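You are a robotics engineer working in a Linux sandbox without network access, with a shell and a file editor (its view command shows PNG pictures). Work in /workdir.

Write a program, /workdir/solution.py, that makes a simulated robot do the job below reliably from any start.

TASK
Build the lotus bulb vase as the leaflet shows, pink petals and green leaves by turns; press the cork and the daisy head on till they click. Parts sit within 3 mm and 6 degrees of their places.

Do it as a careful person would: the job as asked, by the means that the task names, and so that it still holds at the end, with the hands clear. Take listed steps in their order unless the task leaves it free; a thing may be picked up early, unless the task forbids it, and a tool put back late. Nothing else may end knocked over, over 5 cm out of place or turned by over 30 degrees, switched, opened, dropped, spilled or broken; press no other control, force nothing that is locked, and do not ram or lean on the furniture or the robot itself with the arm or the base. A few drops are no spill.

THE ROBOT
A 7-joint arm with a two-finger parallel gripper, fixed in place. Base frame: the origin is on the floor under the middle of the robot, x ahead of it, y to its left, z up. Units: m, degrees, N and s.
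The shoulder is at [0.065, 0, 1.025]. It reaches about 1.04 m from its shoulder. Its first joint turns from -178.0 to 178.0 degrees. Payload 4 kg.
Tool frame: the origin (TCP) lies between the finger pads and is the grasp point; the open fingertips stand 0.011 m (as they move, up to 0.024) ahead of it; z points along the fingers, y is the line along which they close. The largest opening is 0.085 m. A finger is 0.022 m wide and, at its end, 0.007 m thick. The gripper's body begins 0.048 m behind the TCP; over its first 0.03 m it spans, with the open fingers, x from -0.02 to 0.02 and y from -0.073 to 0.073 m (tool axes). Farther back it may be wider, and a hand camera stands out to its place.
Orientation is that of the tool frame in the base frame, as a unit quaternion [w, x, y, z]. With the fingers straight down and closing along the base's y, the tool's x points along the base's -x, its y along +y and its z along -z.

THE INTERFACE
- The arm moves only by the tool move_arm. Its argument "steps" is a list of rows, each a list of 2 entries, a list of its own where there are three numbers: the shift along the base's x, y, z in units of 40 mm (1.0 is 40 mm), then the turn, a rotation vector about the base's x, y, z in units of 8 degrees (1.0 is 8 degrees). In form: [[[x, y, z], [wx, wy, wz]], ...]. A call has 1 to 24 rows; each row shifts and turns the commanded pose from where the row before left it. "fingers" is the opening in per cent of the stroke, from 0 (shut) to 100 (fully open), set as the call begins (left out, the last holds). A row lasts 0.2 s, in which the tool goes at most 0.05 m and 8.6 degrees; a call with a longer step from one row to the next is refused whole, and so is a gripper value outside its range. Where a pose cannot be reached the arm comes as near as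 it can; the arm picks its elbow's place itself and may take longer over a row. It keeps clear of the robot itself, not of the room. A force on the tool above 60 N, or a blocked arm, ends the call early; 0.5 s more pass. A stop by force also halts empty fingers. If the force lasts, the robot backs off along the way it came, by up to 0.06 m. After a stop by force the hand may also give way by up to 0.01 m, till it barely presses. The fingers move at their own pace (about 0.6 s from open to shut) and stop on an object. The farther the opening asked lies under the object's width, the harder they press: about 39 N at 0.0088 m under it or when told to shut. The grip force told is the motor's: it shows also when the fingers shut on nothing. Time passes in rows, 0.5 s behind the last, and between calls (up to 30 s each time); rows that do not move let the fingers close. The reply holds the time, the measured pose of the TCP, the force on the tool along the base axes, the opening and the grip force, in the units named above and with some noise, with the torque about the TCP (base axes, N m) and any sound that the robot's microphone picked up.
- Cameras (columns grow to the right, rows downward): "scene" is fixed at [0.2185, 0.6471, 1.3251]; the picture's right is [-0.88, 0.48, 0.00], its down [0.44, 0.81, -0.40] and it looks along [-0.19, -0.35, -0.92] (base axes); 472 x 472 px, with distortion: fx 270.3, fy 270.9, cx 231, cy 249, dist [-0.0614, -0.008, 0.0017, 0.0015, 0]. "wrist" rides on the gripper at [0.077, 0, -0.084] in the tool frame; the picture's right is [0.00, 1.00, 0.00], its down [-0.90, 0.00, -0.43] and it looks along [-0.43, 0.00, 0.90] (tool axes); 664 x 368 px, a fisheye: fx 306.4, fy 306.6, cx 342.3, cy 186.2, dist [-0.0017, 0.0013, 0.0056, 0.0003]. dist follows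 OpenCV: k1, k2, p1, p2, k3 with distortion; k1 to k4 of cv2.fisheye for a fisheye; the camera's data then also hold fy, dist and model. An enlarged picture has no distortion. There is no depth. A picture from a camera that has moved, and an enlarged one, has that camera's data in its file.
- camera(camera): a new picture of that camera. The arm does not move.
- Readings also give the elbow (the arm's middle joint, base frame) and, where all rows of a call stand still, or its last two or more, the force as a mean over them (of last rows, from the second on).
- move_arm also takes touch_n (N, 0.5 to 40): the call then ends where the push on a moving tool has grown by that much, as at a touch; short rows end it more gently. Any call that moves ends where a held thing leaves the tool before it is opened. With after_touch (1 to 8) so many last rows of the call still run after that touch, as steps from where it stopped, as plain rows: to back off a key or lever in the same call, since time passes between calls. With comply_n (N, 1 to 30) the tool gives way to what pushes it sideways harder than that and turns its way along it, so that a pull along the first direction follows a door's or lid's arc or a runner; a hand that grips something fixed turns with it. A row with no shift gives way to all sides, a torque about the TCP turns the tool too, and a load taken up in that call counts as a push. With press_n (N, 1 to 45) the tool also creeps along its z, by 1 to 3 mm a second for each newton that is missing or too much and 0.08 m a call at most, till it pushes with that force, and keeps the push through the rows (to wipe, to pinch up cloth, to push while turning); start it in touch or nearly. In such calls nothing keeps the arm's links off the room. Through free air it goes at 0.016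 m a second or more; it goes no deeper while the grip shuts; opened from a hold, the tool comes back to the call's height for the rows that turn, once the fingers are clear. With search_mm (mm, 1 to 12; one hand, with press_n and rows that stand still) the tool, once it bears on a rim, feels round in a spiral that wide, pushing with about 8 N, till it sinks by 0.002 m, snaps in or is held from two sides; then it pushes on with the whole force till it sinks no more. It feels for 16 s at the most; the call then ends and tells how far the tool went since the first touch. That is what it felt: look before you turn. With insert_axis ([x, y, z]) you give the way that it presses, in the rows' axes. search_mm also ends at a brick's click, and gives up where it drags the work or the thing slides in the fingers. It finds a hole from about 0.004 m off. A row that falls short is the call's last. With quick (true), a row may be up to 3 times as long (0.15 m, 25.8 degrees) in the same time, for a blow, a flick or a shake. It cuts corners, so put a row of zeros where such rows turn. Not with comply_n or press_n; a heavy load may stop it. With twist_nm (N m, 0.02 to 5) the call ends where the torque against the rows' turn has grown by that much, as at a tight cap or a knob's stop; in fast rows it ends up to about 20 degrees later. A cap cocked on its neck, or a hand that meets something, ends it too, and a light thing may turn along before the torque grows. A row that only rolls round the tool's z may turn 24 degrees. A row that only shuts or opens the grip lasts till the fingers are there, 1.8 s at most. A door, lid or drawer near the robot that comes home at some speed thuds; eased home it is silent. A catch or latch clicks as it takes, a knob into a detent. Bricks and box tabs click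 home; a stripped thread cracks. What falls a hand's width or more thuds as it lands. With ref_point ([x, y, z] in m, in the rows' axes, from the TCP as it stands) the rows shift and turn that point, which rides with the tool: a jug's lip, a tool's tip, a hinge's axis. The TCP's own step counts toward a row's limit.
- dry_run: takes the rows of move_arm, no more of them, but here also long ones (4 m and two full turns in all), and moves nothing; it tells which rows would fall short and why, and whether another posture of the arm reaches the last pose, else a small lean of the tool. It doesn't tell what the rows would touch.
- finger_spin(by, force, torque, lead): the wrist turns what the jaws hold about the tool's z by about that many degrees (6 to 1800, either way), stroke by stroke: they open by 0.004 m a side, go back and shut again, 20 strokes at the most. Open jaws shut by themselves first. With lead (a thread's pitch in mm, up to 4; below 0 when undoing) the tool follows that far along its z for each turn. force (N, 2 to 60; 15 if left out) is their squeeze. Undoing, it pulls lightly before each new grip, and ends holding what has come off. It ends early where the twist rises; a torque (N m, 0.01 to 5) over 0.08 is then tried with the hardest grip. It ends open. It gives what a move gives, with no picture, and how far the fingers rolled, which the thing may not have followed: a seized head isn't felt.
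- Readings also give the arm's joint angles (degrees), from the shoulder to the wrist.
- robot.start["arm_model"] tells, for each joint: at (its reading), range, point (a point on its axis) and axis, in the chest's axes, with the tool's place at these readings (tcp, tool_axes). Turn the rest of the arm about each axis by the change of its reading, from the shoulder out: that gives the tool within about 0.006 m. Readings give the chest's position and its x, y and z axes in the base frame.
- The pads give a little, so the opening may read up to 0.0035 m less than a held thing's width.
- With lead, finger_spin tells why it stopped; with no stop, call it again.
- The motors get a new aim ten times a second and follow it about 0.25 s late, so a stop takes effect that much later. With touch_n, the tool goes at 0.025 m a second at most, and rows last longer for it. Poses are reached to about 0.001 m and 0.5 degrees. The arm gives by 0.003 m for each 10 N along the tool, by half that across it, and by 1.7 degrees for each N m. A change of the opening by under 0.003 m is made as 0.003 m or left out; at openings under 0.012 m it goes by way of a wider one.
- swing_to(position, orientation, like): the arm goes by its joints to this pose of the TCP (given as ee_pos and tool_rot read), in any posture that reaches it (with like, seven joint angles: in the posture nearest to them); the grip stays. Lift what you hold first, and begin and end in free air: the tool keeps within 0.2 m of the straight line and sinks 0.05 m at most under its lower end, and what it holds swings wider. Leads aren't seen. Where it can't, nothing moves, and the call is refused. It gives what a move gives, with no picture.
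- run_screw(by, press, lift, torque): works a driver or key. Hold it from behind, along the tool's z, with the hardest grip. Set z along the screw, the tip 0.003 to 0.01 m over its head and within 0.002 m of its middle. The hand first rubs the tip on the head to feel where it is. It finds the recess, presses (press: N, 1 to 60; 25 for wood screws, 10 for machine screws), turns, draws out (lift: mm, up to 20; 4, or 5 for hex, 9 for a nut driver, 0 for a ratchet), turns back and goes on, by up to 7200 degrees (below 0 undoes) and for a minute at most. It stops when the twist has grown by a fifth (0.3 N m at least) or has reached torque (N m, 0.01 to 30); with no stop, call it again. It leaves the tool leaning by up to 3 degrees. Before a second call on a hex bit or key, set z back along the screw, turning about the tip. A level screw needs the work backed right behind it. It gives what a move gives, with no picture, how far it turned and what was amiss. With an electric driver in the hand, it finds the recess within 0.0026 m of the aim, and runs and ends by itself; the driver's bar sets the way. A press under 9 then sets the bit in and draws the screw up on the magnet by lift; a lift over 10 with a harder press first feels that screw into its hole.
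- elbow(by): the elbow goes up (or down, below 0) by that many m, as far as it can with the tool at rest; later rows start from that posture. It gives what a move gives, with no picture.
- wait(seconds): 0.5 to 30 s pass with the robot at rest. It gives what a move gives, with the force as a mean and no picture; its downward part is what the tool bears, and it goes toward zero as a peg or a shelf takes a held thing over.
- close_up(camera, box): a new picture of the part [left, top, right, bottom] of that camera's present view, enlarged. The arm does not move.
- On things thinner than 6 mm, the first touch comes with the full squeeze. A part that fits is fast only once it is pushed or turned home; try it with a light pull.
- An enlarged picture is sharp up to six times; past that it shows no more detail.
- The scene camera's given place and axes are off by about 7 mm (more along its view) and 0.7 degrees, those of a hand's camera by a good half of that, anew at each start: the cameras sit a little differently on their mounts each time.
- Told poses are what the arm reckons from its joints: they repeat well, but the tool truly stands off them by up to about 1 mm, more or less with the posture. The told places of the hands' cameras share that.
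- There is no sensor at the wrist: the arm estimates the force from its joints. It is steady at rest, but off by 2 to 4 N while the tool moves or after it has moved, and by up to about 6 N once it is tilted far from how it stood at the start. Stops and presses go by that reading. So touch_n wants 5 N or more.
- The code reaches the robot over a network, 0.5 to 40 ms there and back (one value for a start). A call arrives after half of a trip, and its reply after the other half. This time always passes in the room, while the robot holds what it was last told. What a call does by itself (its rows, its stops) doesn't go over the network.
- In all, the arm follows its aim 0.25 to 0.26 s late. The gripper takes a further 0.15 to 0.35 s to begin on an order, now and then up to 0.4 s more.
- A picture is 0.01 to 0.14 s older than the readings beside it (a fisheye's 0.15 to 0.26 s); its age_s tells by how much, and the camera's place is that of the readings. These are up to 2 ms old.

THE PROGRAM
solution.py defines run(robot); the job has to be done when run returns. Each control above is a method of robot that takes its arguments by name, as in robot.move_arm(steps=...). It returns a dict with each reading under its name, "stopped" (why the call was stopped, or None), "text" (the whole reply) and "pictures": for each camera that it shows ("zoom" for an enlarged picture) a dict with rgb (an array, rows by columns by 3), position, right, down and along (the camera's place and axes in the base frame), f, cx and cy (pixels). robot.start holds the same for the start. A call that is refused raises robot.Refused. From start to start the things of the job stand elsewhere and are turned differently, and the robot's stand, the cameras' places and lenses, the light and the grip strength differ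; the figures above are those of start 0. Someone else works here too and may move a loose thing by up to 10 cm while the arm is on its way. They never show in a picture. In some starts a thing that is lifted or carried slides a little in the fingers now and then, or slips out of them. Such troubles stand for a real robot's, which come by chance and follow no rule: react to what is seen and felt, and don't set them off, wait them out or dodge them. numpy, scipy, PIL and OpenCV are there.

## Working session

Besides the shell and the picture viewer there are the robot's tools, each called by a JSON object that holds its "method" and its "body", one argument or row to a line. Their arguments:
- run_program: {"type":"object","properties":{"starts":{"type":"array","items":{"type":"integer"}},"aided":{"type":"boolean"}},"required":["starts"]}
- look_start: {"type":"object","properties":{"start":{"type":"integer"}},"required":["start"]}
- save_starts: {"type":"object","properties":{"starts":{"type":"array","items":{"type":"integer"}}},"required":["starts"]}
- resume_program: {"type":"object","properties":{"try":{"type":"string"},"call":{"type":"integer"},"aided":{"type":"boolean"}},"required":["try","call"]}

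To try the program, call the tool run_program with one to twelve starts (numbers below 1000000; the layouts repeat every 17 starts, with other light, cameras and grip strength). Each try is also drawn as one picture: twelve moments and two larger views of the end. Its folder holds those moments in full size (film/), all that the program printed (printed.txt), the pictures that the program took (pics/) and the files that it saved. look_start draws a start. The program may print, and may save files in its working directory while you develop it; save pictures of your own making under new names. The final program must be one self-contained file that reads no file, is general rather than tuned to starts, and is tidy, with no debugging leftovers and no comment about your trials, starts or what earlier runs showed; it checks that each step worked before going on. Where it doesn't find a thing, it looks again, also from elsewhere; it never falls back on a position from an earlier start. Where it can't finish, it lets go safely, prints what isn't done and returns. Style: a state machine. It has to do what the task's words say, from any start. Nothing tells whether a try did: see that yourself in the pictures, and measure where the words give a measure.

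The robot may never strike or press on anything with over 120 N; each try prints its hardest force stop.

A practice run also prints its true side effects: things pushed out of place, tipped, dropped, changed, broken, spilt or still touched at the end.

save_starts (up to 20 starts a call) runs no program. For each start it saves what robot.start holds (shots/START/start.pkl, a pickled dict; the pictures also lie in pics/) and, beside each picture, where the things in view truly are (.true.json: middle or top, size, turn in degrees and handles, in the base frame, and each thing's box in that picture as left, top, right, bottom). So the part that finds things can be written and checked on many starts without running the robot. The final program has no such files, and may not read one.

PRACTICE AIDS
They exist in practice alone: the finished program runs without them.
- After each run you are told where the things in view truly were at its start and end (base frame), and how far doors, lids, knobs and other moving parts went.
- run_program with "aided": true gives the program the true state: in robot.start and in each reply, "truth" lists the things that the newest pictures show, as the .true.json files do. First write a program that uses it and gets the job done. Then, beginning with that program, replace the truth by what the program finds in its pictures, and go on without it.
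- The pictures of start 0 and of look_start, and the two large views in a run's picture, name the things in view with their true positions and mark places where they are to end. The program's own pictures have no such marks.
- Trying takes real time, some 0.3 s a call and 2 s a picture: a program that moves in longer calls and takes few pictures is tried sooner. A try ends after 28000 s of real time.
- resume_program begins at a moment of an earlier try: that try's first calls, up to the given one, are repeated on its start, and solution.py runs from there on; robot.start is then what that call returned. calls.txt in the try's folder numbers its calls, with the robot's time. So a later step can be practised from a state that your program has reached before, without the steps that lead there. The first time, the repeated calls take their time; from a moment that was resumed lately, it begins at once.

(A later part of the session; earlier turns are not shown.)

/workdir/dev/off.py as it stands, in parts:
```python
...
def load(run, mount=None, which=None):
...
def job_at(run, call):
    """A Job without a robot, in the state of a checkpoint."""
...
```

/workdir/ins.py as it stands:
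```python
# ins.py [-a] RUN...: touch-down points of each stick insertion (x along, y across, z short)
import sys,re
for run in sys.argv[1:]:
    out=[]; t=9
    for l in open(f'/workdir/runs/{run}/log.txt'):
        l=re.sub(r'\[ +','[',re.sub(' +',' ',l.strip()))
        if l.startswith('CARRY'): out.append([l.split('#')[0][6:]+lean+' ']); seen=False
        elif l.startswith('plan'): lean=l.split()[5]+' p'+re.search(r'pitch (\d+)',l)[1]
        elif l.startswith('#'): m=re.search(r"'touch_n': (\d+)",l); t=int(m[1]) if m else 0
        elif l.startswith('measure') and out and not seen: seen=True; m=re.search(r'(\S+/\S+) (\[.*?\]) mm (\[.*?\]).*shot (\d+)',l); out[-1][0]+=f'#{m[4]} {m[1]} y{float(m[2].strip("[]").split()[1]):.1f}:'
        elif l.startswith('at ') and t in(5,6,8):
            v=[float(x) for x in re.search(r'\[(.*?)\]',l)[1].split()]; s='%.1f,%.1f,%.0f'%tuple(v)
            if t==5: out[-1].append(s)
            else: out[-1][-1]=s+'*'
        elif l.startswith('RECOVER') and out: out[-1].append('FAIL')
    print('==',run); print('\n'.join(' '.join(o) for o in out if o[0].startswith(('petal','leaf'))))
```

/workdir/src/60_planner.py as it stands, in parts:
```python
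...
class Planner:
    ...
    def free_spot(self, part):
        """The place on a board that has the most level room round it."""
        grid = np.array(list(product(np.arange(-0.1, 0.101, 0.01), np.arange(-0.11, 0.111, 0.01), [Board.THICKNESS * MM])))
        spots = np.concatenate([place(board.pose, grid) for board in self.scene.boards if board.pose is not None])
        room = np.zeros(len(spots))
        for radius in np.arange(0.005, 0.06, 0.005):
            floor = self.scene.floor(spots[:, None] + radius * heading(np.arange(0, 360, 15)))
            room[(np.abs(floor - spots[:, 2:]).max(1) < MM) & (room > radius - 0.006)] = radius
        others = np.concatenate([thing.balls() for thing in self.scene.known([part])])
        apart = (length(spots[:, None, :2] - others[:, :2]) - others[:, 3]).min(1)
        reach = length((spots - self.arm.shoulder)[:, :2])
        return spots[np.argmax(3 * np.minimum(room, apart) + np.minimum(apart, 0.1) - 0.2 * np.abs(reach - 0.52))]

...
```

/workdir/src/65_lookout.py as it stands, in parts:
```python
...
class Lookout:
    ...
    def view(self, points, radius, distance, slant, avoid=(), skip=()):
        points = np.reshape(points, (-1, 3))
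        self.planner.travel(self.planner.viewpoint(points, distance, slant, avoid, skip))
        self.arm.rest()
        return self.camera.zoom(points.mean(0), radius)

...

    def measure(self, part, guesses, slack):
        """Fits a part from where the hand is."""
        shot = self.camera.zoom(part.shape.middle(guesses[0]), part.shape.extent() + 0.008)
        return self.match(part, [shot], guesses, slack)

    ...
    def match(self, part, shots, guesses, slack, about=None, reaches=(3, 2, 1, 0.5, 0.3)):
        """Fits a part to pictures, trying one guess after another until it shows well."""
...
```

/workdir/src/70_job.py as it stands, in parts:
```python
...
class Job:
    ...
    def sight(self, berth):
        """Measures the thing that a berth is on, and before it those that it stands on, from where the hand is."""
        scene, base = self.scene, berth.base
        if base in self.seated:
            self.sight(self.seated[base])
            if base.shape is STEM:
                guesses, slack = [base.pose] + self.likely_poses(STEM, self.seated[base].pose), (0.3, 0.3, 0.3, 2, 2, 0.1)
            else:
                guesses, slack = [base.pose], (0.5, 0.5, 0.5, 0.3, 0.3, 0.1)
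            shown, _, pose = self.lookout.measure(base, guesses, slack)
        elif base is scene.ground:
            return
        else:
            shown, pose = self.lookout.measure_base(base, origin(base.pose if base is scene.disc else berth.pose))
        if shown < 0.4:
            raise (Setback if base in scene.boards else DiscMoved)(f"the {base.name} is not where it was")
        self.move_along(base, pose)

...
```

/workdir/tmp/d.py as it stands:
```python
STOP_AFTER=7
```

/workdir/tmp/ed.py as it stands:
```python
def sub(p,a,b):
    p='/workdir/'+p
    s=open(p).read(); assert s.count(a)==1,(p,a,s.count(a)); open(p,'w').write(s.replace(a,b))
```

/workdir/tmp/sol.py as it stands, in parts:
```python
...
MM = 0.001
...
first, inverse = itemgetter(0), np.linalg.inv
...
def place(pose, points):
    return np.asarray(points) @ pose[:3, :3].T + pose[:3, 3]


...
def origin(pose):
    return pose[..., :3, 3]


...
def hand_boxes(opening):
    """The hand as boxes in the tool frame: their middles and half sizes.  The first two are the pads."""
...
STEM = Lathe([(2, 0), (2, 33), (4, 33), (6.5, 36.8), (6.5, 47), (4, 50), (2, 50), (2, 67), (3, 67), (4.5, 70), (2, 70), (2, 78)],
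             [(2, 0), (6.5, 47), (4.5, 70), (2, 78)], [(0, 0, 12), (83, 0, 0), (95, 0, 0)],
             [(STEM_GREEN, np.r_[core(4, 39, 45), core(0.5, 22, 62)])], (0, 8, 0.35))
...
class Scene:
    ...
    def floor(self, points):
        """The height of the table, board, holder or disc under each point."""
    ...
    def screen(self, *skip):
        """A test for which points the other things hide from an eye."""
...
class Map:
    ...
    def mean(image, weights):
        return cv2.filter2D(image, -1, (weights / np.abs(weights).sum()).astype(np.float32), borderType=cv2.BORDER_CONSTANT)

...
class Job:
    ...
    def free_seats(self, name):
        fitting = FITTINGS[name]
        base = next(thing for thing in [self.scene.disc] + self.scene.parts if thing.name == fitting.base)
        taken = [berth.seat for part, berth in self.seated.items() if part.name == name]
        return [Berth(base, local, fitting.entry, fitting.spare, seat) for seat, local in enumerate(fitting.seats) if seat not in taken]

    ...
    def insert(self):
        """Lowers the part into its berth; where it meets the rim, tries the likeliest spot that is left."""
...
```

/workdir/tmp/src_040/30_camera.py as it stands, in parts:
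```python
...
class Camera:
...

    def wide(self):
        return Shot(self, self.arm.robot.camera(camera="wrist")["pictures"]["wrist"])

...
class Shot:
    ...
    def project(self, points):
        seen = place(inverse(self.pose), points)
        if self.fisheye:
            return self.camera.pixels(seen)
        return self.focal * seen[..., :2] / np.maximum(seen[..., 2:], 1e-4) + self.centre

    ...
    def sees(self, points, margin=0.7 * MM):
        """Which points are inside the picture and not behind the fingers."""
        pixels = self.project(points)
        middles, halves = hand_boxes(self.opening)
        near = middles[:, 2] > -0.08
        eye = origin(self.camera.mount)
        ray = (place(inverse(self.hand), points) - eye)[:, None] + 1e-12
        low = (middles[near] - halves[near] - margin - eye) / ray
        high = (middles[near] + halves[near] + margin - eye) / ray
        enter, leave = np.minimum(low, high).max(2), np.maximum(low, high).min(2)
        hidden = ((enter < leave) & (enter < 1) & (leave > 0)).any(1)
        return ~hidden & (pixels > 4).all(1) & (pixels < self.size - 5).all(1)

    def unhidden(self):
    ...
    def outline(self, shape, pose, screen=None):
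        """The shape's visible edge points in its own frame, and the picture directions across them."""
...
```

View /workdir/tmp/m.jpg

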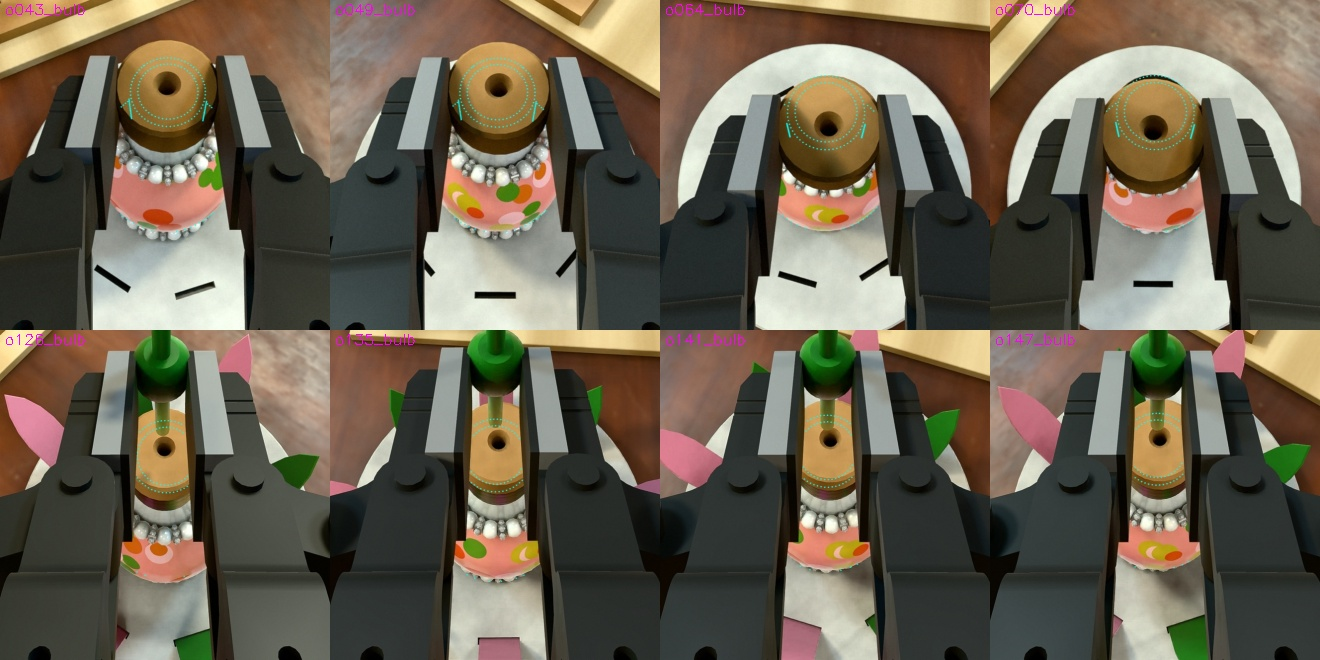

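```bash
cd /workdir; cat > tmp/e1.py <<'E'
import sys; sys.path.insert(0,'/workdir/tmp')
from ed import sub
sub('src/30_camera.py','''    def wide(self):''','''    def past_fingers(self, points, opening, margin=0.7 * MM):
        """Which points, given in the tool frame, the fingers leave in view."""
        middles, halves = hand_boxes(opening)
        near, eye = middles[:, 2] > -0.08, origin(self.mount)
        ray = (points - eye)[:, None] + 1e-12
        low = (middles[near] - halves[near] - margin - eye) / ray
        high = (middles[near] + halves[near] + margin - eye) / ray
        enter, leave = np.minimum(low, high).max(2), np.maximum(low, high).min(2)
        return ~((enter < leave) & (enter < 1) & (leave > 0)).any(1)

    def wide(self):''')
sub('src/30_camera.py','''        pixels = self.project(points)
        middles, halves = hand_boxes(self.opening)
        near = middles[:, 2] > -0.08
        eye = origin(self.camera.mount)
        ray = (place(inverse(self.hand), points) - eye)[:, None] + 1e-12
        low = (middles[near] - halves[near] - margin - eye) / ray
        high = (middles[near] + halves[near] + margin - eye) / ray
        enter, leave = np.minimum(low, high).max(2), np.maximum(low, high).min(2)
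        hidden = ((enter < leave) & (enter < 1) & (leave > 0)).any(1)
        return ~hidden & (pixels > 4).all(1) & (pixels < self.size - 5).all(1)
''','''        pixels = self.project(points)
        inside = (pixels > 4).all(1) & (pixels < self.size - 5).all(1)
        return inside & self.camera.past_fingers(place(inverse(self.hand), points), self.opening, margin)
''')
sub('src/65_lookout.py','''    def measure(self, part, guesses, slack):''','''    def in_view(self, part):
        """The share of a part's outline that the fingers and the other things leave in view."""
        hand, eye = self.arm.pose, origin(self.arm.pose @ self.camera.mount)
        points = place(part.pose, part.shape.outline(place(inverse(part.pose), eye))[0])
        clear = self.camera.past_fingers(place(inverse(hand), points), self.arm.opening)
        return np.mean(clear & ~self.scene.screen(part)(points, eye))

    def measure(self, part, guesses, slack):''')
E
python3 tmp/e1.py; cat > tmp/h.py <<'E'
import sys,re; sys.path.insert(0,'/workdir/dev')
from off import *
rows=[]
for run in sorted(glob.glob('/workdir/runs/04[25]_*')):
    st=None
    for l in open(run+'/log.txt'):
        m=re.match(r'([A-Z_]+) (.*) #(\d+)',l)
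        if m: st=(m[1],m[2],int(m[3])); held=None; continue
        m=re.match(r'   measure (.*?) (\d\.\d+)/(\d\.\d+) (.*) mm .* shot (\d+)',l)
        if not m or st[0] not in('CARRY','CHECK'): continue
        n=int(m[5])
        if m[1]==st[1]:
            if st[0]=='CARRY': held=pickle.load(open(run+'/held%03d.pkl'%n,'rb'))[2]
            continue
        if held is None and st[0]=='CARRY': continue
        job=job_at(run,st[2]); d=pickle.load(open(run+'/shot%03d.pkl'%n,'rb'))
        job.arm.pose=d['hand']; job.arm.opening=d['opening']
        part=next(p for p in job.scene.parts if p.name==st[1]); part.pose=d['hand']@held if held is not None else job.free_seats(part.name)[0].pose
        base=next(p for p in job.scene.parts if p.name==m[1])
        rows.append((st[1],st[0],m[1],'%.2f:%s/%s'%(job.lookout.in_view(base),m[2],m[3])))
import itertools
for k,g in itertools.groupby(sorted(rows),key=lambda r:r[:3]): print(k,' '.join(r[3] for r in g))
E
python3 tmp/h.py
```

```text
('cork', 'CARRY', 'bulb') 0.06:0.17/1.00 0.06:0.18/0.93 0.06:0.21/0.79 0.07:0.10/0.17 0.07:0.12/0.67 0.07:0.12/0.67 0.83:0.75/0.37 0.86:0.76/0.36 0.87:0.85/0.62 0.88:0.73/0.38 0.89:0.83/0.52 0.90:0.79/0.57 0.90:0.79/0.58 0.90:0.81/0.53 0.90:0.82/0.47 0.91:0.80/0.39 0.91:0.82/0.43 0.91:0.83/0.53
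('daisy', 'CARRY', 'bulb') 0.28:0.66/0.70 0.28:0.67/0.82 0.28:0.69/0.77 0.28:0.69/0.80 0.29:0.69/0.83 0.30:0.68/0.81 0.30:0.70/0.91 0.30:0.71/0.88 0.31:0.68/0.85 0.32:0.69/0.83 0.34:0.70/0.83
('daisy', 'CARRY', 'cork') 0.48:0.65/0.78 0.51:0.59/0.84 0.51:0.62/0.86 0.52:0.60/0.86 0.52:0.61/0.75 0.52:0.66/0.83 0.52:0.69/0.80 0.53:0.62/0.84 0.53:0.64/0.93 0.54:0.61/0.85 0.56:0.63/0.81
('daisy', 'CARRY', 'stem') 0.75:0.78/0.77 0.75:0.79/0.80 0.77:0.82/0.77 0.78:0.78/0.77 0.78:0.78/0.79 0.78:0.79/0.74 0.78:0.82/0.80 0.79:0.77/0.80 0.81:0.82/0.79 0.81:0.83/0.76 0.82:0.79/0.79
('small ring', 'CARRY', 'bulb') 0.69:0.75/0.67 0.70:0.60/0.48 0.71:0.62/0.31 0.71:0.67/0.69 0.71:0.68/0.49 0.71:0.68/0.51 0.73:0.63/0.65 0.73:0.67/0.57 0.74:0.65/0.67 0.74:0.66/0.69 0.75:0.64/0.64 0.78:0.65/0.67
('small ring', 'CHECK', 'bulb') 0.85:0.81/0.53 0.86:0.78/0.62 0.86:0.79/0.52 0.87:0.80/0.63 0.87:0.81/0.58 0.88:0.76/0.45 0.88:0.77/0.46 0.88:0.81/0.61 0.89:0.68/0.36 0.89:0.74/0.33 0.89:0.77/0.61 0.89:0.81/0.54
('stem', 'CARRY', 'bulb') 0.01:0.05/0.00 0.01:0.06/0.00 0.02:0.00/0.00 0.02:0.00/0.00 0.02:0.00/0.00 0.02:0.00/0.00 0.02:0.00/0.00 0.02:0.00/0.00 0.02:0.04/0.00 0.02:0.05/0.00 0.02:0.06/0.00 0.02:0.06/0.00 0.02:0.06/0.00 0.02:0.06/0.00 0.02:0.07/0.00 0.02:0.07/0.00 0.33:0.65/0.68 0.36:0.63/0.84 0.36:0.65/0.80 0.36:0.68/0.63 0.37:0.60/0.44 0.37:0.63/0.83 0.37:0.64/0.79 0.37:0.65/0.84 0.37:0.67/0.88 0.37:0.68/0.87 0.37:0.70/0.82
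('stem', 'CARRY', 'cork') 0.64:0.65/0.89 0.68:0.72/0.55 0.68:0.79/0.98 0.69:0.72/0.88 0.69:0.77/0.89 0.71:0.85/0.92 0.75:0.73/0.91 0.77:0.61/0.45 0.77:0.76/0.87 0.79:0.67/0.86 0.79:0.79/0.89
('stem', 'CHECK', 'bulb') 0.30:0.64/0.65 0.36:0.68/0.84 0.37:0.64/0.80 0.37:0.65/0.89 0.37:0.66/0.84 0.37:0.67/0.91 0.37:0.69/0.84 0.38:0.64/0.82 0.38:0.65/0.83 0.38:0.67/0.79 0.38:0.68/0.81
('stem', 'CHECK', 'cork') 0.53:0.66/0.86 0.57:0.73/0.79 0.58:0.67/0.80 0.59:0.71/0.90 0.60:0.66/0.88 0.60:0.76/0.94 0.65:0.69/0.87 0.65:0.73/0.78 0.67:0.61/0.91 0.69:0.58/0.89 0.69:0.72/0.94
```

```bash
cd /workdir; cat > tmp/e1.py <<'E'
import sys; sys.path.insert(0,'/workdir/tmp')
from ed import sub
sub('src/70_job.py','''            self.sight(self.seated[base])
            if base.shape is STEM:''','''            self.sight(self.seated[base])
            if self.lookout.in_view(base) < 0.2:
                return
            if base.shape is STEM:''')
E
python3 tmp/e1.py; cat ck.sh; grep -E "^CHOOSE" runs/045_start6[2-7]/log.txt | grep -E "leaf" | awk '{print $1,$2,$3}' | sort | awk -F: '{a[$1]=$2} END{for(k in a) print k,a[k]}'; sed -n '/APPROACH stem #7[45]/,/LOCATE stem/p' runs/045_start66/log.txt | cut -c1-170 | head -30; python3 ins.py 045_start6{2,3,4,5,6,7} | cut -c1-200
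```

```text
#!/bin/bash
# ck.sh MORE RUN:CALL [RUN:CALL...] [extra dev .py files] -> solution.py that restores the matching checkpoint and stops after MORE parts
cd /workdir; echo "MORE = $1; CHECKPOINTS = []" > tmp/ck.py; shift; extra=""
for a in "$@"; do case $a in *.py) extra="$extra $a";; *) echo "CHECKPOINTS.append('$(base64 -w0 runs/${a%:*}/ck$(printf %03d ${a#*:}).pkl)')" >> tmp/ck.py;; esac; done
./build.sh dev/hooks.py dev/log.py tmp/ck.py $extra
runs/045_start64/log.txt CHOOSE leaf #605
runs/045_start63/log.txt CHOOSE leaf #445
runs/045_start62/log.txt CHOOSE leaf #401
runs/045_start67/log.txt CHOOSE leaf #631
runs/045_start66/log.txt CHOOSE leaf #439
runs/045_start65/log.txt CHOOSE leaf #464
APPROACH stem #756 cpu 206
   plan w13 cost 1.36 lean 45->40 roll -135->89 final ('cork', 0) [13.7  0.  58.3] pitch 40 open 27 cpu 207
   confirm stem True 0.72/0.43 [319.9 452.  784.6] tilt 83.0 moved [ 0.2 -0.3 -0. ] shot 188
GRASP stem #762 cpu 208
     #764 5 {'touch_n': 7} z801.9 F [-0.7, -1.2, -1.5] w26.9 0.0 |  | 
     #765 2 {'touch_n': 7} z800.4 F [0.6, -1.6, -1.8] w26.9 0.0 |  | 
RECOVER stem #766 cpu 208 the fingers missed the stem
STAND_BACK stem #766 cpu 208
LOCATE stem #769 cpu 208
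== 045_start62
petal 1->23 p0 #45 0.69/0.76 y-1.2: 0.1,-0.9,-1
petal 8->18 p5 #51 0.83/0.90 y0.8: 0.5,-0.8,0
petal 12->8 p15 #57 0.94/0.92 y-1.0: 0.3,0.3,13 0.1,-0.1,2*
petal 23->3 p20 #63 1.05/0.74 y0.7: 0.3,-0.2,0*
leaf 10->33 p10 #69 0.84/0.86 y-1.1: 0.3,-0.7,0
leaf 8->33 p10 #75 0.80/0.86 y0.6: -0.6,0.9,0
leaf 4->28 p5 #81 0.84/0.89 y0.4: -0.4,0.2,12 -0.3,-0.1,0
leaf 0->23 p0 #87 0.99/0.78 y-1.0: -0.6,0.6,0
== 045_start63
petal 2->23 p0 #48 0.76/0.85 y-1.3: -0.0,-0.7,-0
petal 8->18 p5 #54 0.70/0.75 y-1.4: -0.2,-0.7,-0
petal 4->23 p0 #60 0.81/0.78 y-1.4: -0.0,-0.0,1
petal 23->3 p20 #66 0.97/0.83 y0.0: 0.3,-0.6,12 -0.3,0.2,-0*
leaf 10->33 p10 #72 0.86/0.93 y-0.9: -0.2,-0.3,0
leaf 9->33 p10 #78 0.87/0.92 y-1.3: 0.1,-0.3,-0
leaf 3->28 p5 #84 0.77/0.68 y0.6: 0.2,0.8,12 0.4,0.1,0
leaf 11->33 p10 #90 0.76/0.81 y0.6: 0.5,0.6,-0
== 045_start64
petal 1->23 p0 #94 0.78/0.83 y-0.8: -0.1,-0.1,1*
petal 3->23 p0 #100 0.83/0.76 y-1.2: 0.4,-0.1,12 0.4,-0.6,0
petal 11->8 p15 #106 0.95/0.78 y-1.2: 0.1,-0.8,0
petal 17->8 p15 #112 0.92/0.76 y0.3: -0.3,0.3,12 -0.2,0.9,0
leaf 10->33 p10 #118 0.80/0.77 y-1.0: -0.4,-0.9,0
leaf 9->33 p10 #124 1.07/0.82 y1.0: 0.2,-0.7,13 -0.4,-0.2,0*
leaf 4->18 p5 #130 1.04/0.90 y0.7: -0.4,-0.3,4*
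leaf 11->13 p10 #136 0.96/0.85 y-1.1: 0.2,-0.8,-0
== 045_start65
petal 8->18 p5 #48 0.70/0.82 y-1.3: 0.8,-0.2,0
petal 4->23 p0 #54 0.73/0.72 y-1.1: 0.8,-0.1,0
petal 1->23 p0 #60 0.83/0.84 y-1.6: -0.5,-0.3,-0
petal 17->3 p20 #66 1.01/0.90 y-0.8: -0.5,0.4,12 -0.6,0.1,4*
leaf 11->33 p10 #72 0.83/0.87 y0.9: -0.6,0.9,0
leaf 10->33 p10 #78 0.83/0.91 y-0.3: 0.1,-0.0,0
leaf 6->28 p5 #84 0.85/0.83 y0.6: 0.5,0.1,0
leaf 9->33 p10 #90 0.82/0.88 y1.1: 0.5,0.7,-0
== 045_start66
petal 3->23 p0 #45 0.89/0.84 y0.3: -0.4,-0.0,0
petal 2->18 p5 #51 0.77/0.88 y0.3: -0.2,-0.2,0
petal 13->13 p10 #57 0.94/0.81 y0.8: -0.1,-0.4,13 0.4,0.2,1
petal 17->3 p20 #63 0.87/0.93 y-1.4: 0.2,-0.1,0
leaf 10->33 p10 #69 0.90/0.77 y-1.1: -0.6,-0.7,-0
leaf 11->33 p10 #75 1.04/0.92 y0.6: -0.4,-0.7,13 -0.2,-0.3,0
leaf 11->13 p10 #81 1.00/0.80 y0.5: -0.4,-0.6,0
leaf 31->7 p30 #87 0.94/0.77 y0.0: -1.0,-0.2,12 -0.3,-0.2,11* FAIL
== 045_start67
petal 2->23 p0 #48 0.76/0.86 y-1.5: 0.6,-0.2,-0
petal 2->18 p5 #54 0.86/0.88 y-1.3: -0.5,-0.2,-0
petal 13->13 p10 #60 0.91/0.84 y0.7: 0.6,-0.1,-1
petal 13->8 p15 #66 0.83/0.82 y-1.3: -0.1,1.0,13 -0.3,-0.6,0
leaf 10->33 p10 #72 0.85/0.82 y-0.9: 0.2,-0.9,12 0.1,-0.5,-0
leaf 8->33 p10 #78 1.08/0.89 y-0.8: 0.4,0.5,12 -0.4,-0.1,-0
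leaf 0->23 p0  FAIL
leaf 25->25 p115  FAIL FAIL
leaf 25->65 p65  FAIL
leaf 12->12 p102 #112 0.96/0.85 y0.0:
leaf 60->7 p30 #116 0.99/0.94 y-0.9: 0.1,-0.5,12 0.3,-0.9,1* FAIL
leaf 6->18 p5 #125 1.03/0.82 y0.7: 0.2,-0.2,12 -0.2,0.9,0
```

```bash
cd /workdir; cat > tmp/e1.py <<'E'
import sys; sys.path.insert(0,'/workdir/tmp')
from ed import sub
sub('src/60_planner.py','''        """The place on a board that has the most level room round it."""''','''        """The place on a board, or on the block that held the sticks, that has the most level room round it."""''')
sub('src/60_planner.py','''        spots = np.concatenate([place(board.pose, grid) for board in self.scene.boards if board.pose is not None])
''','''        spots = np.concatenate([place(board.pose, grid) for board in self.scene.boards])
        spots[:len(grid), 2] = self.scene.floor(spots[:len(grid)])
''')
E
python3 tmp/e1.py; echo "DROP = ('stem','daisy')" > tmp/d.py; ./ck.sh 2 045_start62:401 045_start63:445 045_start65:464 045_start66:439 tmp/d.py dev/drop.py
```

```text
(no output)
```

{"method": "resume_program", "body": {
  "try": "045_start62",
  "call": 401
}}

```text
start 62: the program ran to its end; ended at 1348 s after 291 calls; force stops 0; side effects: none; picture: runs/046_start62/film.png
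truly, at the start (base frame, m): slotted lotus disc middle [0.491, 0.338, 0.774], turned -47.0 degrees; pink craft stick petal middle [0.219, 0.482, 0.812], turned 44.0 degrees; green craft stick leaf middle [0.288, 0.412, 0.801], turned 44.0 degrees; pink craft stick petal middle [0.311, 0.502, 0.812], turned 44.0 degrees; green craft stick leaf middle [0.253, 0.448, 0.801], turned 44.0 degrees; pink craft stick petal middle [0.324, 0.374, 0.812], turned 44.0 degrees; green craft stick leaf middle [0.275, 0.539, 0.801], turned 44.0 degrees; pink craft stick petal middle [0.381, 0.43, 0.812], turned 44.0 degrees; green craft stick leaf middle [0.345, 0.467, 0.801], turned 44.0 degrees; large pearl ring middle [0.523, 0.121, 0.779], turned -45.0 degrees; dabbed bulb middle [0.602, 0.191, 0.825], turned -45.0 degrees; small pearl ring middle [0.572, 0.071, 0.778], turned -45.0 degrees; flower stem middle [0.661, 0.152, 0.807], turned -45.0 degrees; cork middle [0.673, 0.051, 0.779], turned -107.0 degrees; daisy head middle [0.701, 0.203, 0.771], turned -134.0 degrees; trimmings board middle [0.601, 0.106, 0.77], turned -45.0 degrees
truly, at the end (base frame, m): slotted lotus disc middle [0.491, 0.338, 0.774], turned -47.0 degrees; pink craft stick petal middle [0.537, 0.381, 0.807], turned -47.0 degrees; green craft stick leaf middle [0.433, 0.34, 0.797], turned -92.0 degrees; pink craft stick petal middle [0.534, 0.292, 0.807], turned -137.0 degrees; green craft stick leaf middle [0.549, 0.336, 0.797], turned 88.0 degrees; pink craft stick petal middle [0.448, 0.384, 0.807], turned 43.0 degrees; green craft stick leaf middle [0.493, 0.396, 0.797], turned -2.0 degrees; pink craft stick petal middle [0.445, 0.295, 0.807], turned -47.0 degrees; green craft stick leaf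 middle [0.489, 0.28, 0.797], turned 178.0 degrees; large pearl ring middle [0.49, 0.338, 0.784], turned -40.0 degrees; dabbed bulb middle [0.492, 0.338, 0.833], turned -32.0 degrees; small pearl ring middle [0.492, 0.338, 0.857], turned -56.0 degrees; flower stem middle [0.49, 0.339, 0.921], turned -37.0 degrees; cork middle [0.492, 0.338, 0.889], turned -115.0 degrees; daisy head middle [0.538, 0.428, 0.772], turned -107.0 degrees; petal board middle [0.299, 0.457, 0.769], turned -46.0 degrees
Not done: daisy.
calls 692 shots 160 cpu 270
```

{"method": "resume_program", "body": {
  "try": "045_start63",
  "call": 445
}}

```text
start 63: the program ran to its end; ended at 1591 s after 354 calls; force stops 0; side effects: none; picture: runs/047_start63/film.png
truly, at the start (base frame, m): slotted lotus disc middle [0.467, 0.298, 0.774], turned 137.0 degrees; pink craft stick petal middle [0.181, 0.47, 0.812], turned 46.0 degrees; green craft stick leaf middle [0.252, 0.401, 0.801], turned 46.0 degrees; pink craft stick petal middle [0.273, 0.492, 0.812], turned 46.0 degrees; green craft stick leaf middle [0.216, 0.436, 0.801], turned 46.0 degrees; pink craft stick petal middle [0.289, 0.365, 0.812], turned 46.0 degrees; green craft stick leaf middle [0.236, 0.529, 0.801], turned 46.0 degrees; pink craft stick petal middle [0.345, 0.422, 0.812], turned 46.0 degrees; green craft stick leaf middle [0.307, 0.459, 0.801], turned 46.0 degrees; large pearl ring middle [0.524, 0.105, 0.779], turned -42.0 degrees; dabbed bulb middle [0.598, 0.179, 0.825], turned -42.0 degrees; small pearl ring middle [0.576, 0.058, 0.778], turned -42.0 degrees; flower stem middle [0.66, 0.144, 0.807], turned -42.0 degrees; cork middle [0.669, 0.204, 0.779], turned 31.0 degrees;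 daisy head middle [0.423, 0.103, 0.771], turned -7.0 degrees; trimmings board middle [0.603, 0.095, 0.77], turned -42.0 degrees
truly, at the end (base frame, m): slotted lotus disc middle [0.467, 0.298, 0.774], turned 137.0 degrees; pink craft stick petal middle [0.422, 0.254, 0.808], turned 135.0 degrees; green craft stick leaf middle [0.526, 0.3, 0.797], turned 92.0 degrees; pink craft stick petal middle [0.421, 0.341, 0.807], turned 47.0 degrees; green craft stick leaf middle [0.409, 0.296, 0.797], turned 92.0 degrees; pink craft stick petal middle [0.51, 0.344, 0.807], turned -43.0 degrees; green craft stick leaf middle [0.469, 0.24, 0.797], turned -178.0 degrees; pink craft stick petal middle [0.513, 0.255, 0.807], turned -133.0 degrees; green craft stick leaf middle [0.465, 0.356, 0.797], turned 2.0 degrees; large pearl ring middle [0.467, 0.297, 0.784], turned -36.0 degrees; dabbed bulb middle [0.467, 0.298, 0.833], turned -26.0 degrees; small pearl ring middle [0.467, 0.298, 0.857], turned -58.0 degrees; flower stem middle [0.466, 0.299, 0.921], turned -16.0 degrees; cork middle [0.467, 0.298, 0.889], turned 95.0 degrees; daisy head middle [0.526, 0.144, 0.78], turned -37.0 degrees; lotus leaflet middle [0.575, 0.581, 0.893], turned -43.0 degrees
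Not done: daisy.
calls 799 shots 175 cpu 266
```

{"method": "resume_program", "body": {
  "try": "045_start66",
  "call": 439
}}

```text
start 66: the program ran to its end; ended at 1849 s after 437 calls; force stops 0; side effects: none; picture: runs/048_start66/film.png
truly, at the start (base frame, m): slotted lotus disc middle [0.558, 0.383, 0.774], turned -38.0 degrees; pink craft stick petal middle [0.285, 0.574, 0.812], turned 44.0 degrees; green craft stick leaf middle [0.353, 0.504, 0.801], turned 44.0 degrees; pink craft stick petal middle [0.377, 0.594, 0.812], turned 44.0 degrees; green craft stick leaf middle [0.318, 0.54, 0.801], turned 44.0 degrees; pink craft stick petal middle [0.389, 0.466, 0.812], turned 44.0 degrees; green craft stick leaf middle [0.341, 0.631, 0.801], turned 44.0 degrees; pink craft stick petal middle [0.446, 0.522, 0.812], turned 44.0 degrees; green craft stick leaf middle [0.41, 0.559, 0.801], turned 44.0 degrees; large pearl ring middle [0.631, 0.221, 0.779], turned -43.0 degrees; dabbed bulb middle [0.705, 0.294, 0.825], turned -43.0 degrees; small pearl ring middle [0.682, 0.173, 0.778], turned -43.0 degrees; cork middle [0.638, 0.103, 0.779], turned -123.0 degrees; daisy head middle [0.761, 0.155, 0.779], turned -43.0 degrees; trimmings board middle [0.709, 0.21, 0.77], turned -43.0 degrees
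truly, at the end (base frame, m): slotted lotus disc middle [0.54, 0.449, 0.774], turned -33.0 degrees; pink craft stick petal middle [0.575, 0.501, 0.807], turned 147.0 degrees; green craft stick leaf middle [0.483, 0.434, 0.798], turned 104.0 degrees; pink craft stick petal middle [0.506, 0.396, 0.807], turned 147.0 degrees; green craft stick leaf middle [0.53, 0.507, 0.798], turned 10.0 degrees; pink craft stick petal middle [0.489, 0.487, 0.808], turned 54.0 degrees; green craft stick leaf middle [0.597, 0.461, 0.797], turned -78.0 degrees; pink craft stick petal middle [0.593, 0.414, 0.807], turned 57.0 degrees; green craft stick leaf middle [0.553, 0.392, 0.797], turned 12.0 degrees; large pearl ring middle [0.54, 0.446, 0.789], turned 36.0 degrees; dabbed bulb middle [0.498, 0.456, 0.811], turned 116.0 degrees; small pearl ring middle [0.437, 0.415, 0.763], turned 145.0 degrees; flower stem middle [0.449, 0.366, 0.767], turned 54.0 degrees; cork middle [0.45, 0.469, 0.785], turned -111.0 degrees; daisy head middle [0.535, 0.491, 0.795], turned 41.0 degrees; petal board middle [0.364, 0.549, 0.769], turned -46.0 degrees
Not done: daisy.
calls 876 shots 184 cpu 426
```

```bash
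cd /workdir; python3 story.py 046_start62 047_start63 048_start66; grep -h "DROP at" runs/04[678]_*/log.txt; grep -n -A40 "^class Daisy\|^DAISY\|^STEM\|^CORK\|^BULB" src/40_shapes.py | sed -n 1,90p
```

```text
== 046_start62
stem #403: p0/0>cork
daisy #431: p0/0>stem DROP [509 331 981] !452 SLIP; st-NO 0.24/0.45 [523 370 770 ] t155 st-NO 0.39/0.20 [441 339 781 ] t165 st 0.90/0.62 [546 418 773] t152
daisy #496: !496 no way to move the daisy; DRAG st 0.93/0.58 [538 427 772] t151
daisy #514: !514 no way to move the daisy; DRAG st 0.96/0.72 [537 428 772] t151 st 0.95/0.72 [537 428 773 ] t151
daisy #545: !545 no way to move the daisy; DRAG st 0.91/0.52 [537 428 772] t151 st 0.94/0.71 [537 428 773 ] t151
daisy #575: !575 no way to move the daisy; DRAG st 0.94/0.66 [537 428 772] t151 st 0.94/0.67 [537 428 772] t151
daisy #604: !604 no way to move the daisy; DRAG st 0.92/0.56 [537 428 773] t151 st 0.91/0.72 [537 428 773] t151
daisy #632: !632 no way to move the daisy; DRAG st 0.94/0.71 [537 428 772] t151 st 0.94/0.67 [537 428 772] t151
daisy #661: !661 no way to move the daisy; DRAG st 0.94/0.61 [537 428 772] t151 st 0.91/0.61 [537 428 773] t151
daisy #689: !689 no way to move the daisy; GIVE_UP
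== 047_start63
stem #447: p0/0>cork DROP [466 298 947] !469 stem touched too early; !479 stem touched too early; !488 is not where it was; FIND_DISC st 0.86/0.44 [237 485 785 ] t89
stem #512: p40/49>cork
daisy #546: p0/0>stem DROP [413 187 940] st-NO 0.35/0.22 [466 248 790] t151 st-NO 0.27/0.16 [462 247 770] t158 st 0.88/0.74 [502 120 779] t180
daisy #605: !605 no way to move the daisy; DRAG st 0.84/0.71 [513 131 780] t151
daisy #624: !624 no way to move the daisy; DRAG st 0.85/0.65 [516 132 780] t152 st 0.84/0.72 [516 132 780] t152
daisy #655: !655 no way to move the daisy; DRAG st 0.86/0.59 [518 135 780] t151 st 0.86/0.72 [518 135 780] t151
daisy #684: !684 no way to move the daisy; DRAG st 0.87/0.73 [518 135 780] t151 st 0.85/0.73 [518 135 780] t151
daisy #715: !715 no way to move the daisy; DRAG st 0.87/0.70 [521 139 780] t151 st 0.85/0.73 [521 139 780] t151
daisy #745: !745 no way to move the daisy; DRAG st 0.85/0.60 [521 140 780] t151 st 0.83/0.71 [521 140 780] t151
daisy #775: !775 no way to move the daisy; DRAG st 0.86/0.72 [525 144 780] t151
daisy #795: !795 no way to move the daisy; GIVE_UP
== 048_start66
stem #441: p10/10>cork !451 SLIP; st 0.91/0.41 [681 200 774] t91 st 0.88/0.48 [681 200 774] t89
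stem #476: !476 no way to move the stem; DRAG st 0.89/0.45 [673 202 774] t89
stem #496: !496 no way to move the stem; DRAG st 0.88/0.46 [656 193 774] t90
stem #516: p90/0>table !527 fingers missed the stem; st 0.90/0.46 [636 170 774] t90 st 0.91/0.48 [636 170 774] t90
stem #550: p50/40>cork DROP [636 170 798] st 0.89/0.59 [636 171 774] t90
stem #579: p50/40>cork
daisy #611: p10/10>stem DROP [557 397 981] !633 SLIP; st 0.71/0.45 [554 427 799] t135 st 0.73/0.49 [554 427 799] t134
daisy #654: !654 no way to move the daisy; DRAG st 0.70/0.41 [552 427 799] t137 st 0.76/0.54 [552 427 799] t135
daisy #685: !685 no way to move the daisy; DRAG st 0.76/0.57 [549 426 799 ] t136 st 0.78/0.51 [549 426 799 ] t136
daisy #717: !717 no way to move the daisy; DRAG st-NO 0.33/0.28 [520 441 775] t154 st 0.67/0.52 [530 438 795] t146
daisy #750: !750 no way to move the daisy; DRAG st 0.70/0.55 [538 457 795] t144
daisy #771: !771 no way to move the daisy; DRAG st 0.73/0.55 [545 473 795] t145
daisy #790: !790 no way to move the daisy; DRAG st-NO 0.35/0.13 [597 446 769] t167 st 0.72/0.58 [541 482 795] t146 st 0.58/0.45 [541 482 795] t146
daisy #832: !832 no way to move the daisy; DRAG st-NO 0.28/0.20 [532 499 780] t134 st 0.67/0.51 [535 490 795] t145 st 0.67/0.56 [535 490 795] t145
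daisy #873: !873 no way to move the daisy; GIVE_UP
   DROP at [509. 331. 981.]
   DROP at [466. 298. 947.]
   DROP at [413. 187. 940.]
   DROP at [636. 170. 798.]
   DROP at [557. 397. 981.]
12:STEM_GREEN = ((-2.5, -0.6), (0.6, 3.0), (-1.8, 0.2))
13-YELLOW = ((0.08, 0.32), (1.0, 3.5), (-0.9, 0.5))
14-TAN = ((0.245, 0.44), (0.45, 1.3), (-1.6, 0.1))
15-SALMON = ((0.18, 0.55), (-0.08, 0.16), (-0.75, 0.5))
16-WHITE = ((-0.1, 0.09), (-0.12, 0.15), (-1.0, 0.6))
17-BLACK = ((-1.5, 1.5), (-1.5, 1.5), (-5.0, -1.7))
18-PALE_WOOD = ((0.06, 0.32), (0.18, 0.6), (-0.8, 0.5))
19-
20-
21-def pinkness(rgb):
22-    return (0.5 * (rgb[..., 0] + rgb[..., 2]) - rgb[..., 1]) / (rgb.mean(-1) + 10)
23-
24-
25-def greenness(rgb):
26-    return (rgb[..., 1] - 0.7 * rgb[..., 0] - 0.3 * rgb[..., 2]) / (rgb.mean(-1) + 10)
27-
28-
29-def darkness(rgb):
30-    return -np.log(rgb.mean(-1) + 20)
31-
32-
33-def line(a, b, outward, spacing):
34-    count = max(1, int(length(b - a) / spacing))
35-    share = (np.arange(count)[:, None] + 0.5) / count
36-    return a + share * (b - a), np.tile(unit(b - a), (count, 1)), np.tile(outward, (count, 1))
37-
38-
39-def circle(radius, height, spacing):
40-    outward = heading(np.linspace(0, 360, max(12, int(2 * np.pi * radius / spacing)), endpoint=False))
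41-    return radius * outward + height * UP, np.cross(UP, outward), outward
42-
43-
44-def polygon(corners, spacing):
45-    """The sides of a level polygon whose corners run anticlockwise."""
46-    return [line(a, b, unit(np.cross(b - a, UP)), spacing) for a, b in zip(corners, np.roll(corners, -1, 0))]
47-
48-
49-def joined(pieces):
50-    return [np.concatenate(column) for column in zip(*pieces)]
51-
52-
--
156:class Daisy(Lathe):
157-    """A hub and a boss, with eight flat petals between them."""
158-    RADIUS, UNDERSIDE, TOP = 28 * MM, 8.9 * MM, 10.4 * MM
159-    spins = np.arange(0, 45, 5)
160-
161-    def __init__(self):
162-        super().__init__([(7, 0), (7, 10.4), (8.5, 10.4), (8.5, 18.5), (5, 22)], [(7, 0), (8.5, 18.5), (5, 22)],
163-                         [(0, 0, 0), (27, 22.5, 0), (153, 22.5, 0), (180, 0, 0)],
164-                         [(WHITE, MM * (21 * heading(np.arange(0, 360, 45)) + 10 * UP)), (YELLOW, core(4, 20))], (14, 26, 0.3))
165-        side = [(15, 5.5), (19, 7.5), (24.5, 6.75), (28, 3)]
166-        corners = np.array([(x, -y, 0) for x, y in side] + [(x, y, 0) for x, y in side[::-1]]) * MM
167-        petals = [place(yawed(45 * k), corners) for k in range(8)]
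168-        self.petals = joined([piece for petal in petals for piece in polygon(petal, 1.6 * MM)[:-1]])
169-        middle = 0.5 * (self.UNDERSIDE + self.TOP)
170-        self.balls = np.concatenate([self.balls] + [beads(circle(r * MM, middle, 4 * MM)[0], 0.75 * MM)
171-                                                    for r in (12, 17, 22, 27.2)])
172-
173-    def marks_from(self, eye):
174-        return self.marks if eye[2] > self.TOP else [self.marks[0], (STEM_GREEN, core(4, 2))]
175-
176-    def pieces(self, eye):
177-        points, tangents, outwards = self.petals
178-        return super().pieces(eye) + [(points + UP * (self.TOP if eye[2] > self.TOP else self.UNDERSIDE), tangents, outwards)]
179-
180-    def hides(self, points, eye):
181-        share = (0.5 * (self.UNDERSIDE + self.TOP) - points[:, 2]) / (eye[2] - points[:, 2])
182-        crossing = points + share[:, None] * (eye - points)
183-        return super().hides(points, eye) | (share > 0) & (length(crossing[:, :2]) < self.RADIUS)
184-
185-
186-class Ring(Shape):
187-    """Pearls with spacers between them; the origin is the ring's middle."""
188-    rests, spins, tilts = [(0, 0, 0)], np.arange(0, 25, 4), range(0, 61, 10)
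189-
190-    def __init__(self, radius, pearl, count):
191-        self.radius, self.pearl = radius * MM, pearl * MM
192-        self.balls = beads(self.radius * heading(np.linspace(0, 360, 2 * count, endpoint=False)), self.pearl)
193-        self.marks, self.patch = [(WHITE, self.balls[::2, :3])], (radius - pearl, radius + pearl, 0.35)
194-
195-    def outline(self, eye):
196-        middles = self.balls[::2, :3]
--
308:BULB = Lathe([(11, 0), (12, 1.5), (12, 10), (17, 10), (17, 12), (15, 12), (15, 15.5)] + GLOBE +
309-             [(19, 69), (16.2, 76), (14.4, 83), (13.4, 88), (12.9, 91), (12.9, 108.4), (12.2, 110)],
310-             [(11, 0), (17, 10), (12.2, 110), (9.8, 110)], [(0, 0, 0), (0, 0, 10), (105, 0, 0)],
311-             [(SALMON, core(20, 32, 51)), (BLACK, core(5, 102))], (0, 31, 0.15))
312:BULB.allow(100, 26, [8], [-20, -10, 0, 10, 20])
313:BULB.allow(41.5, 60, [8, 13], PITCHES, cost=0.5)
```

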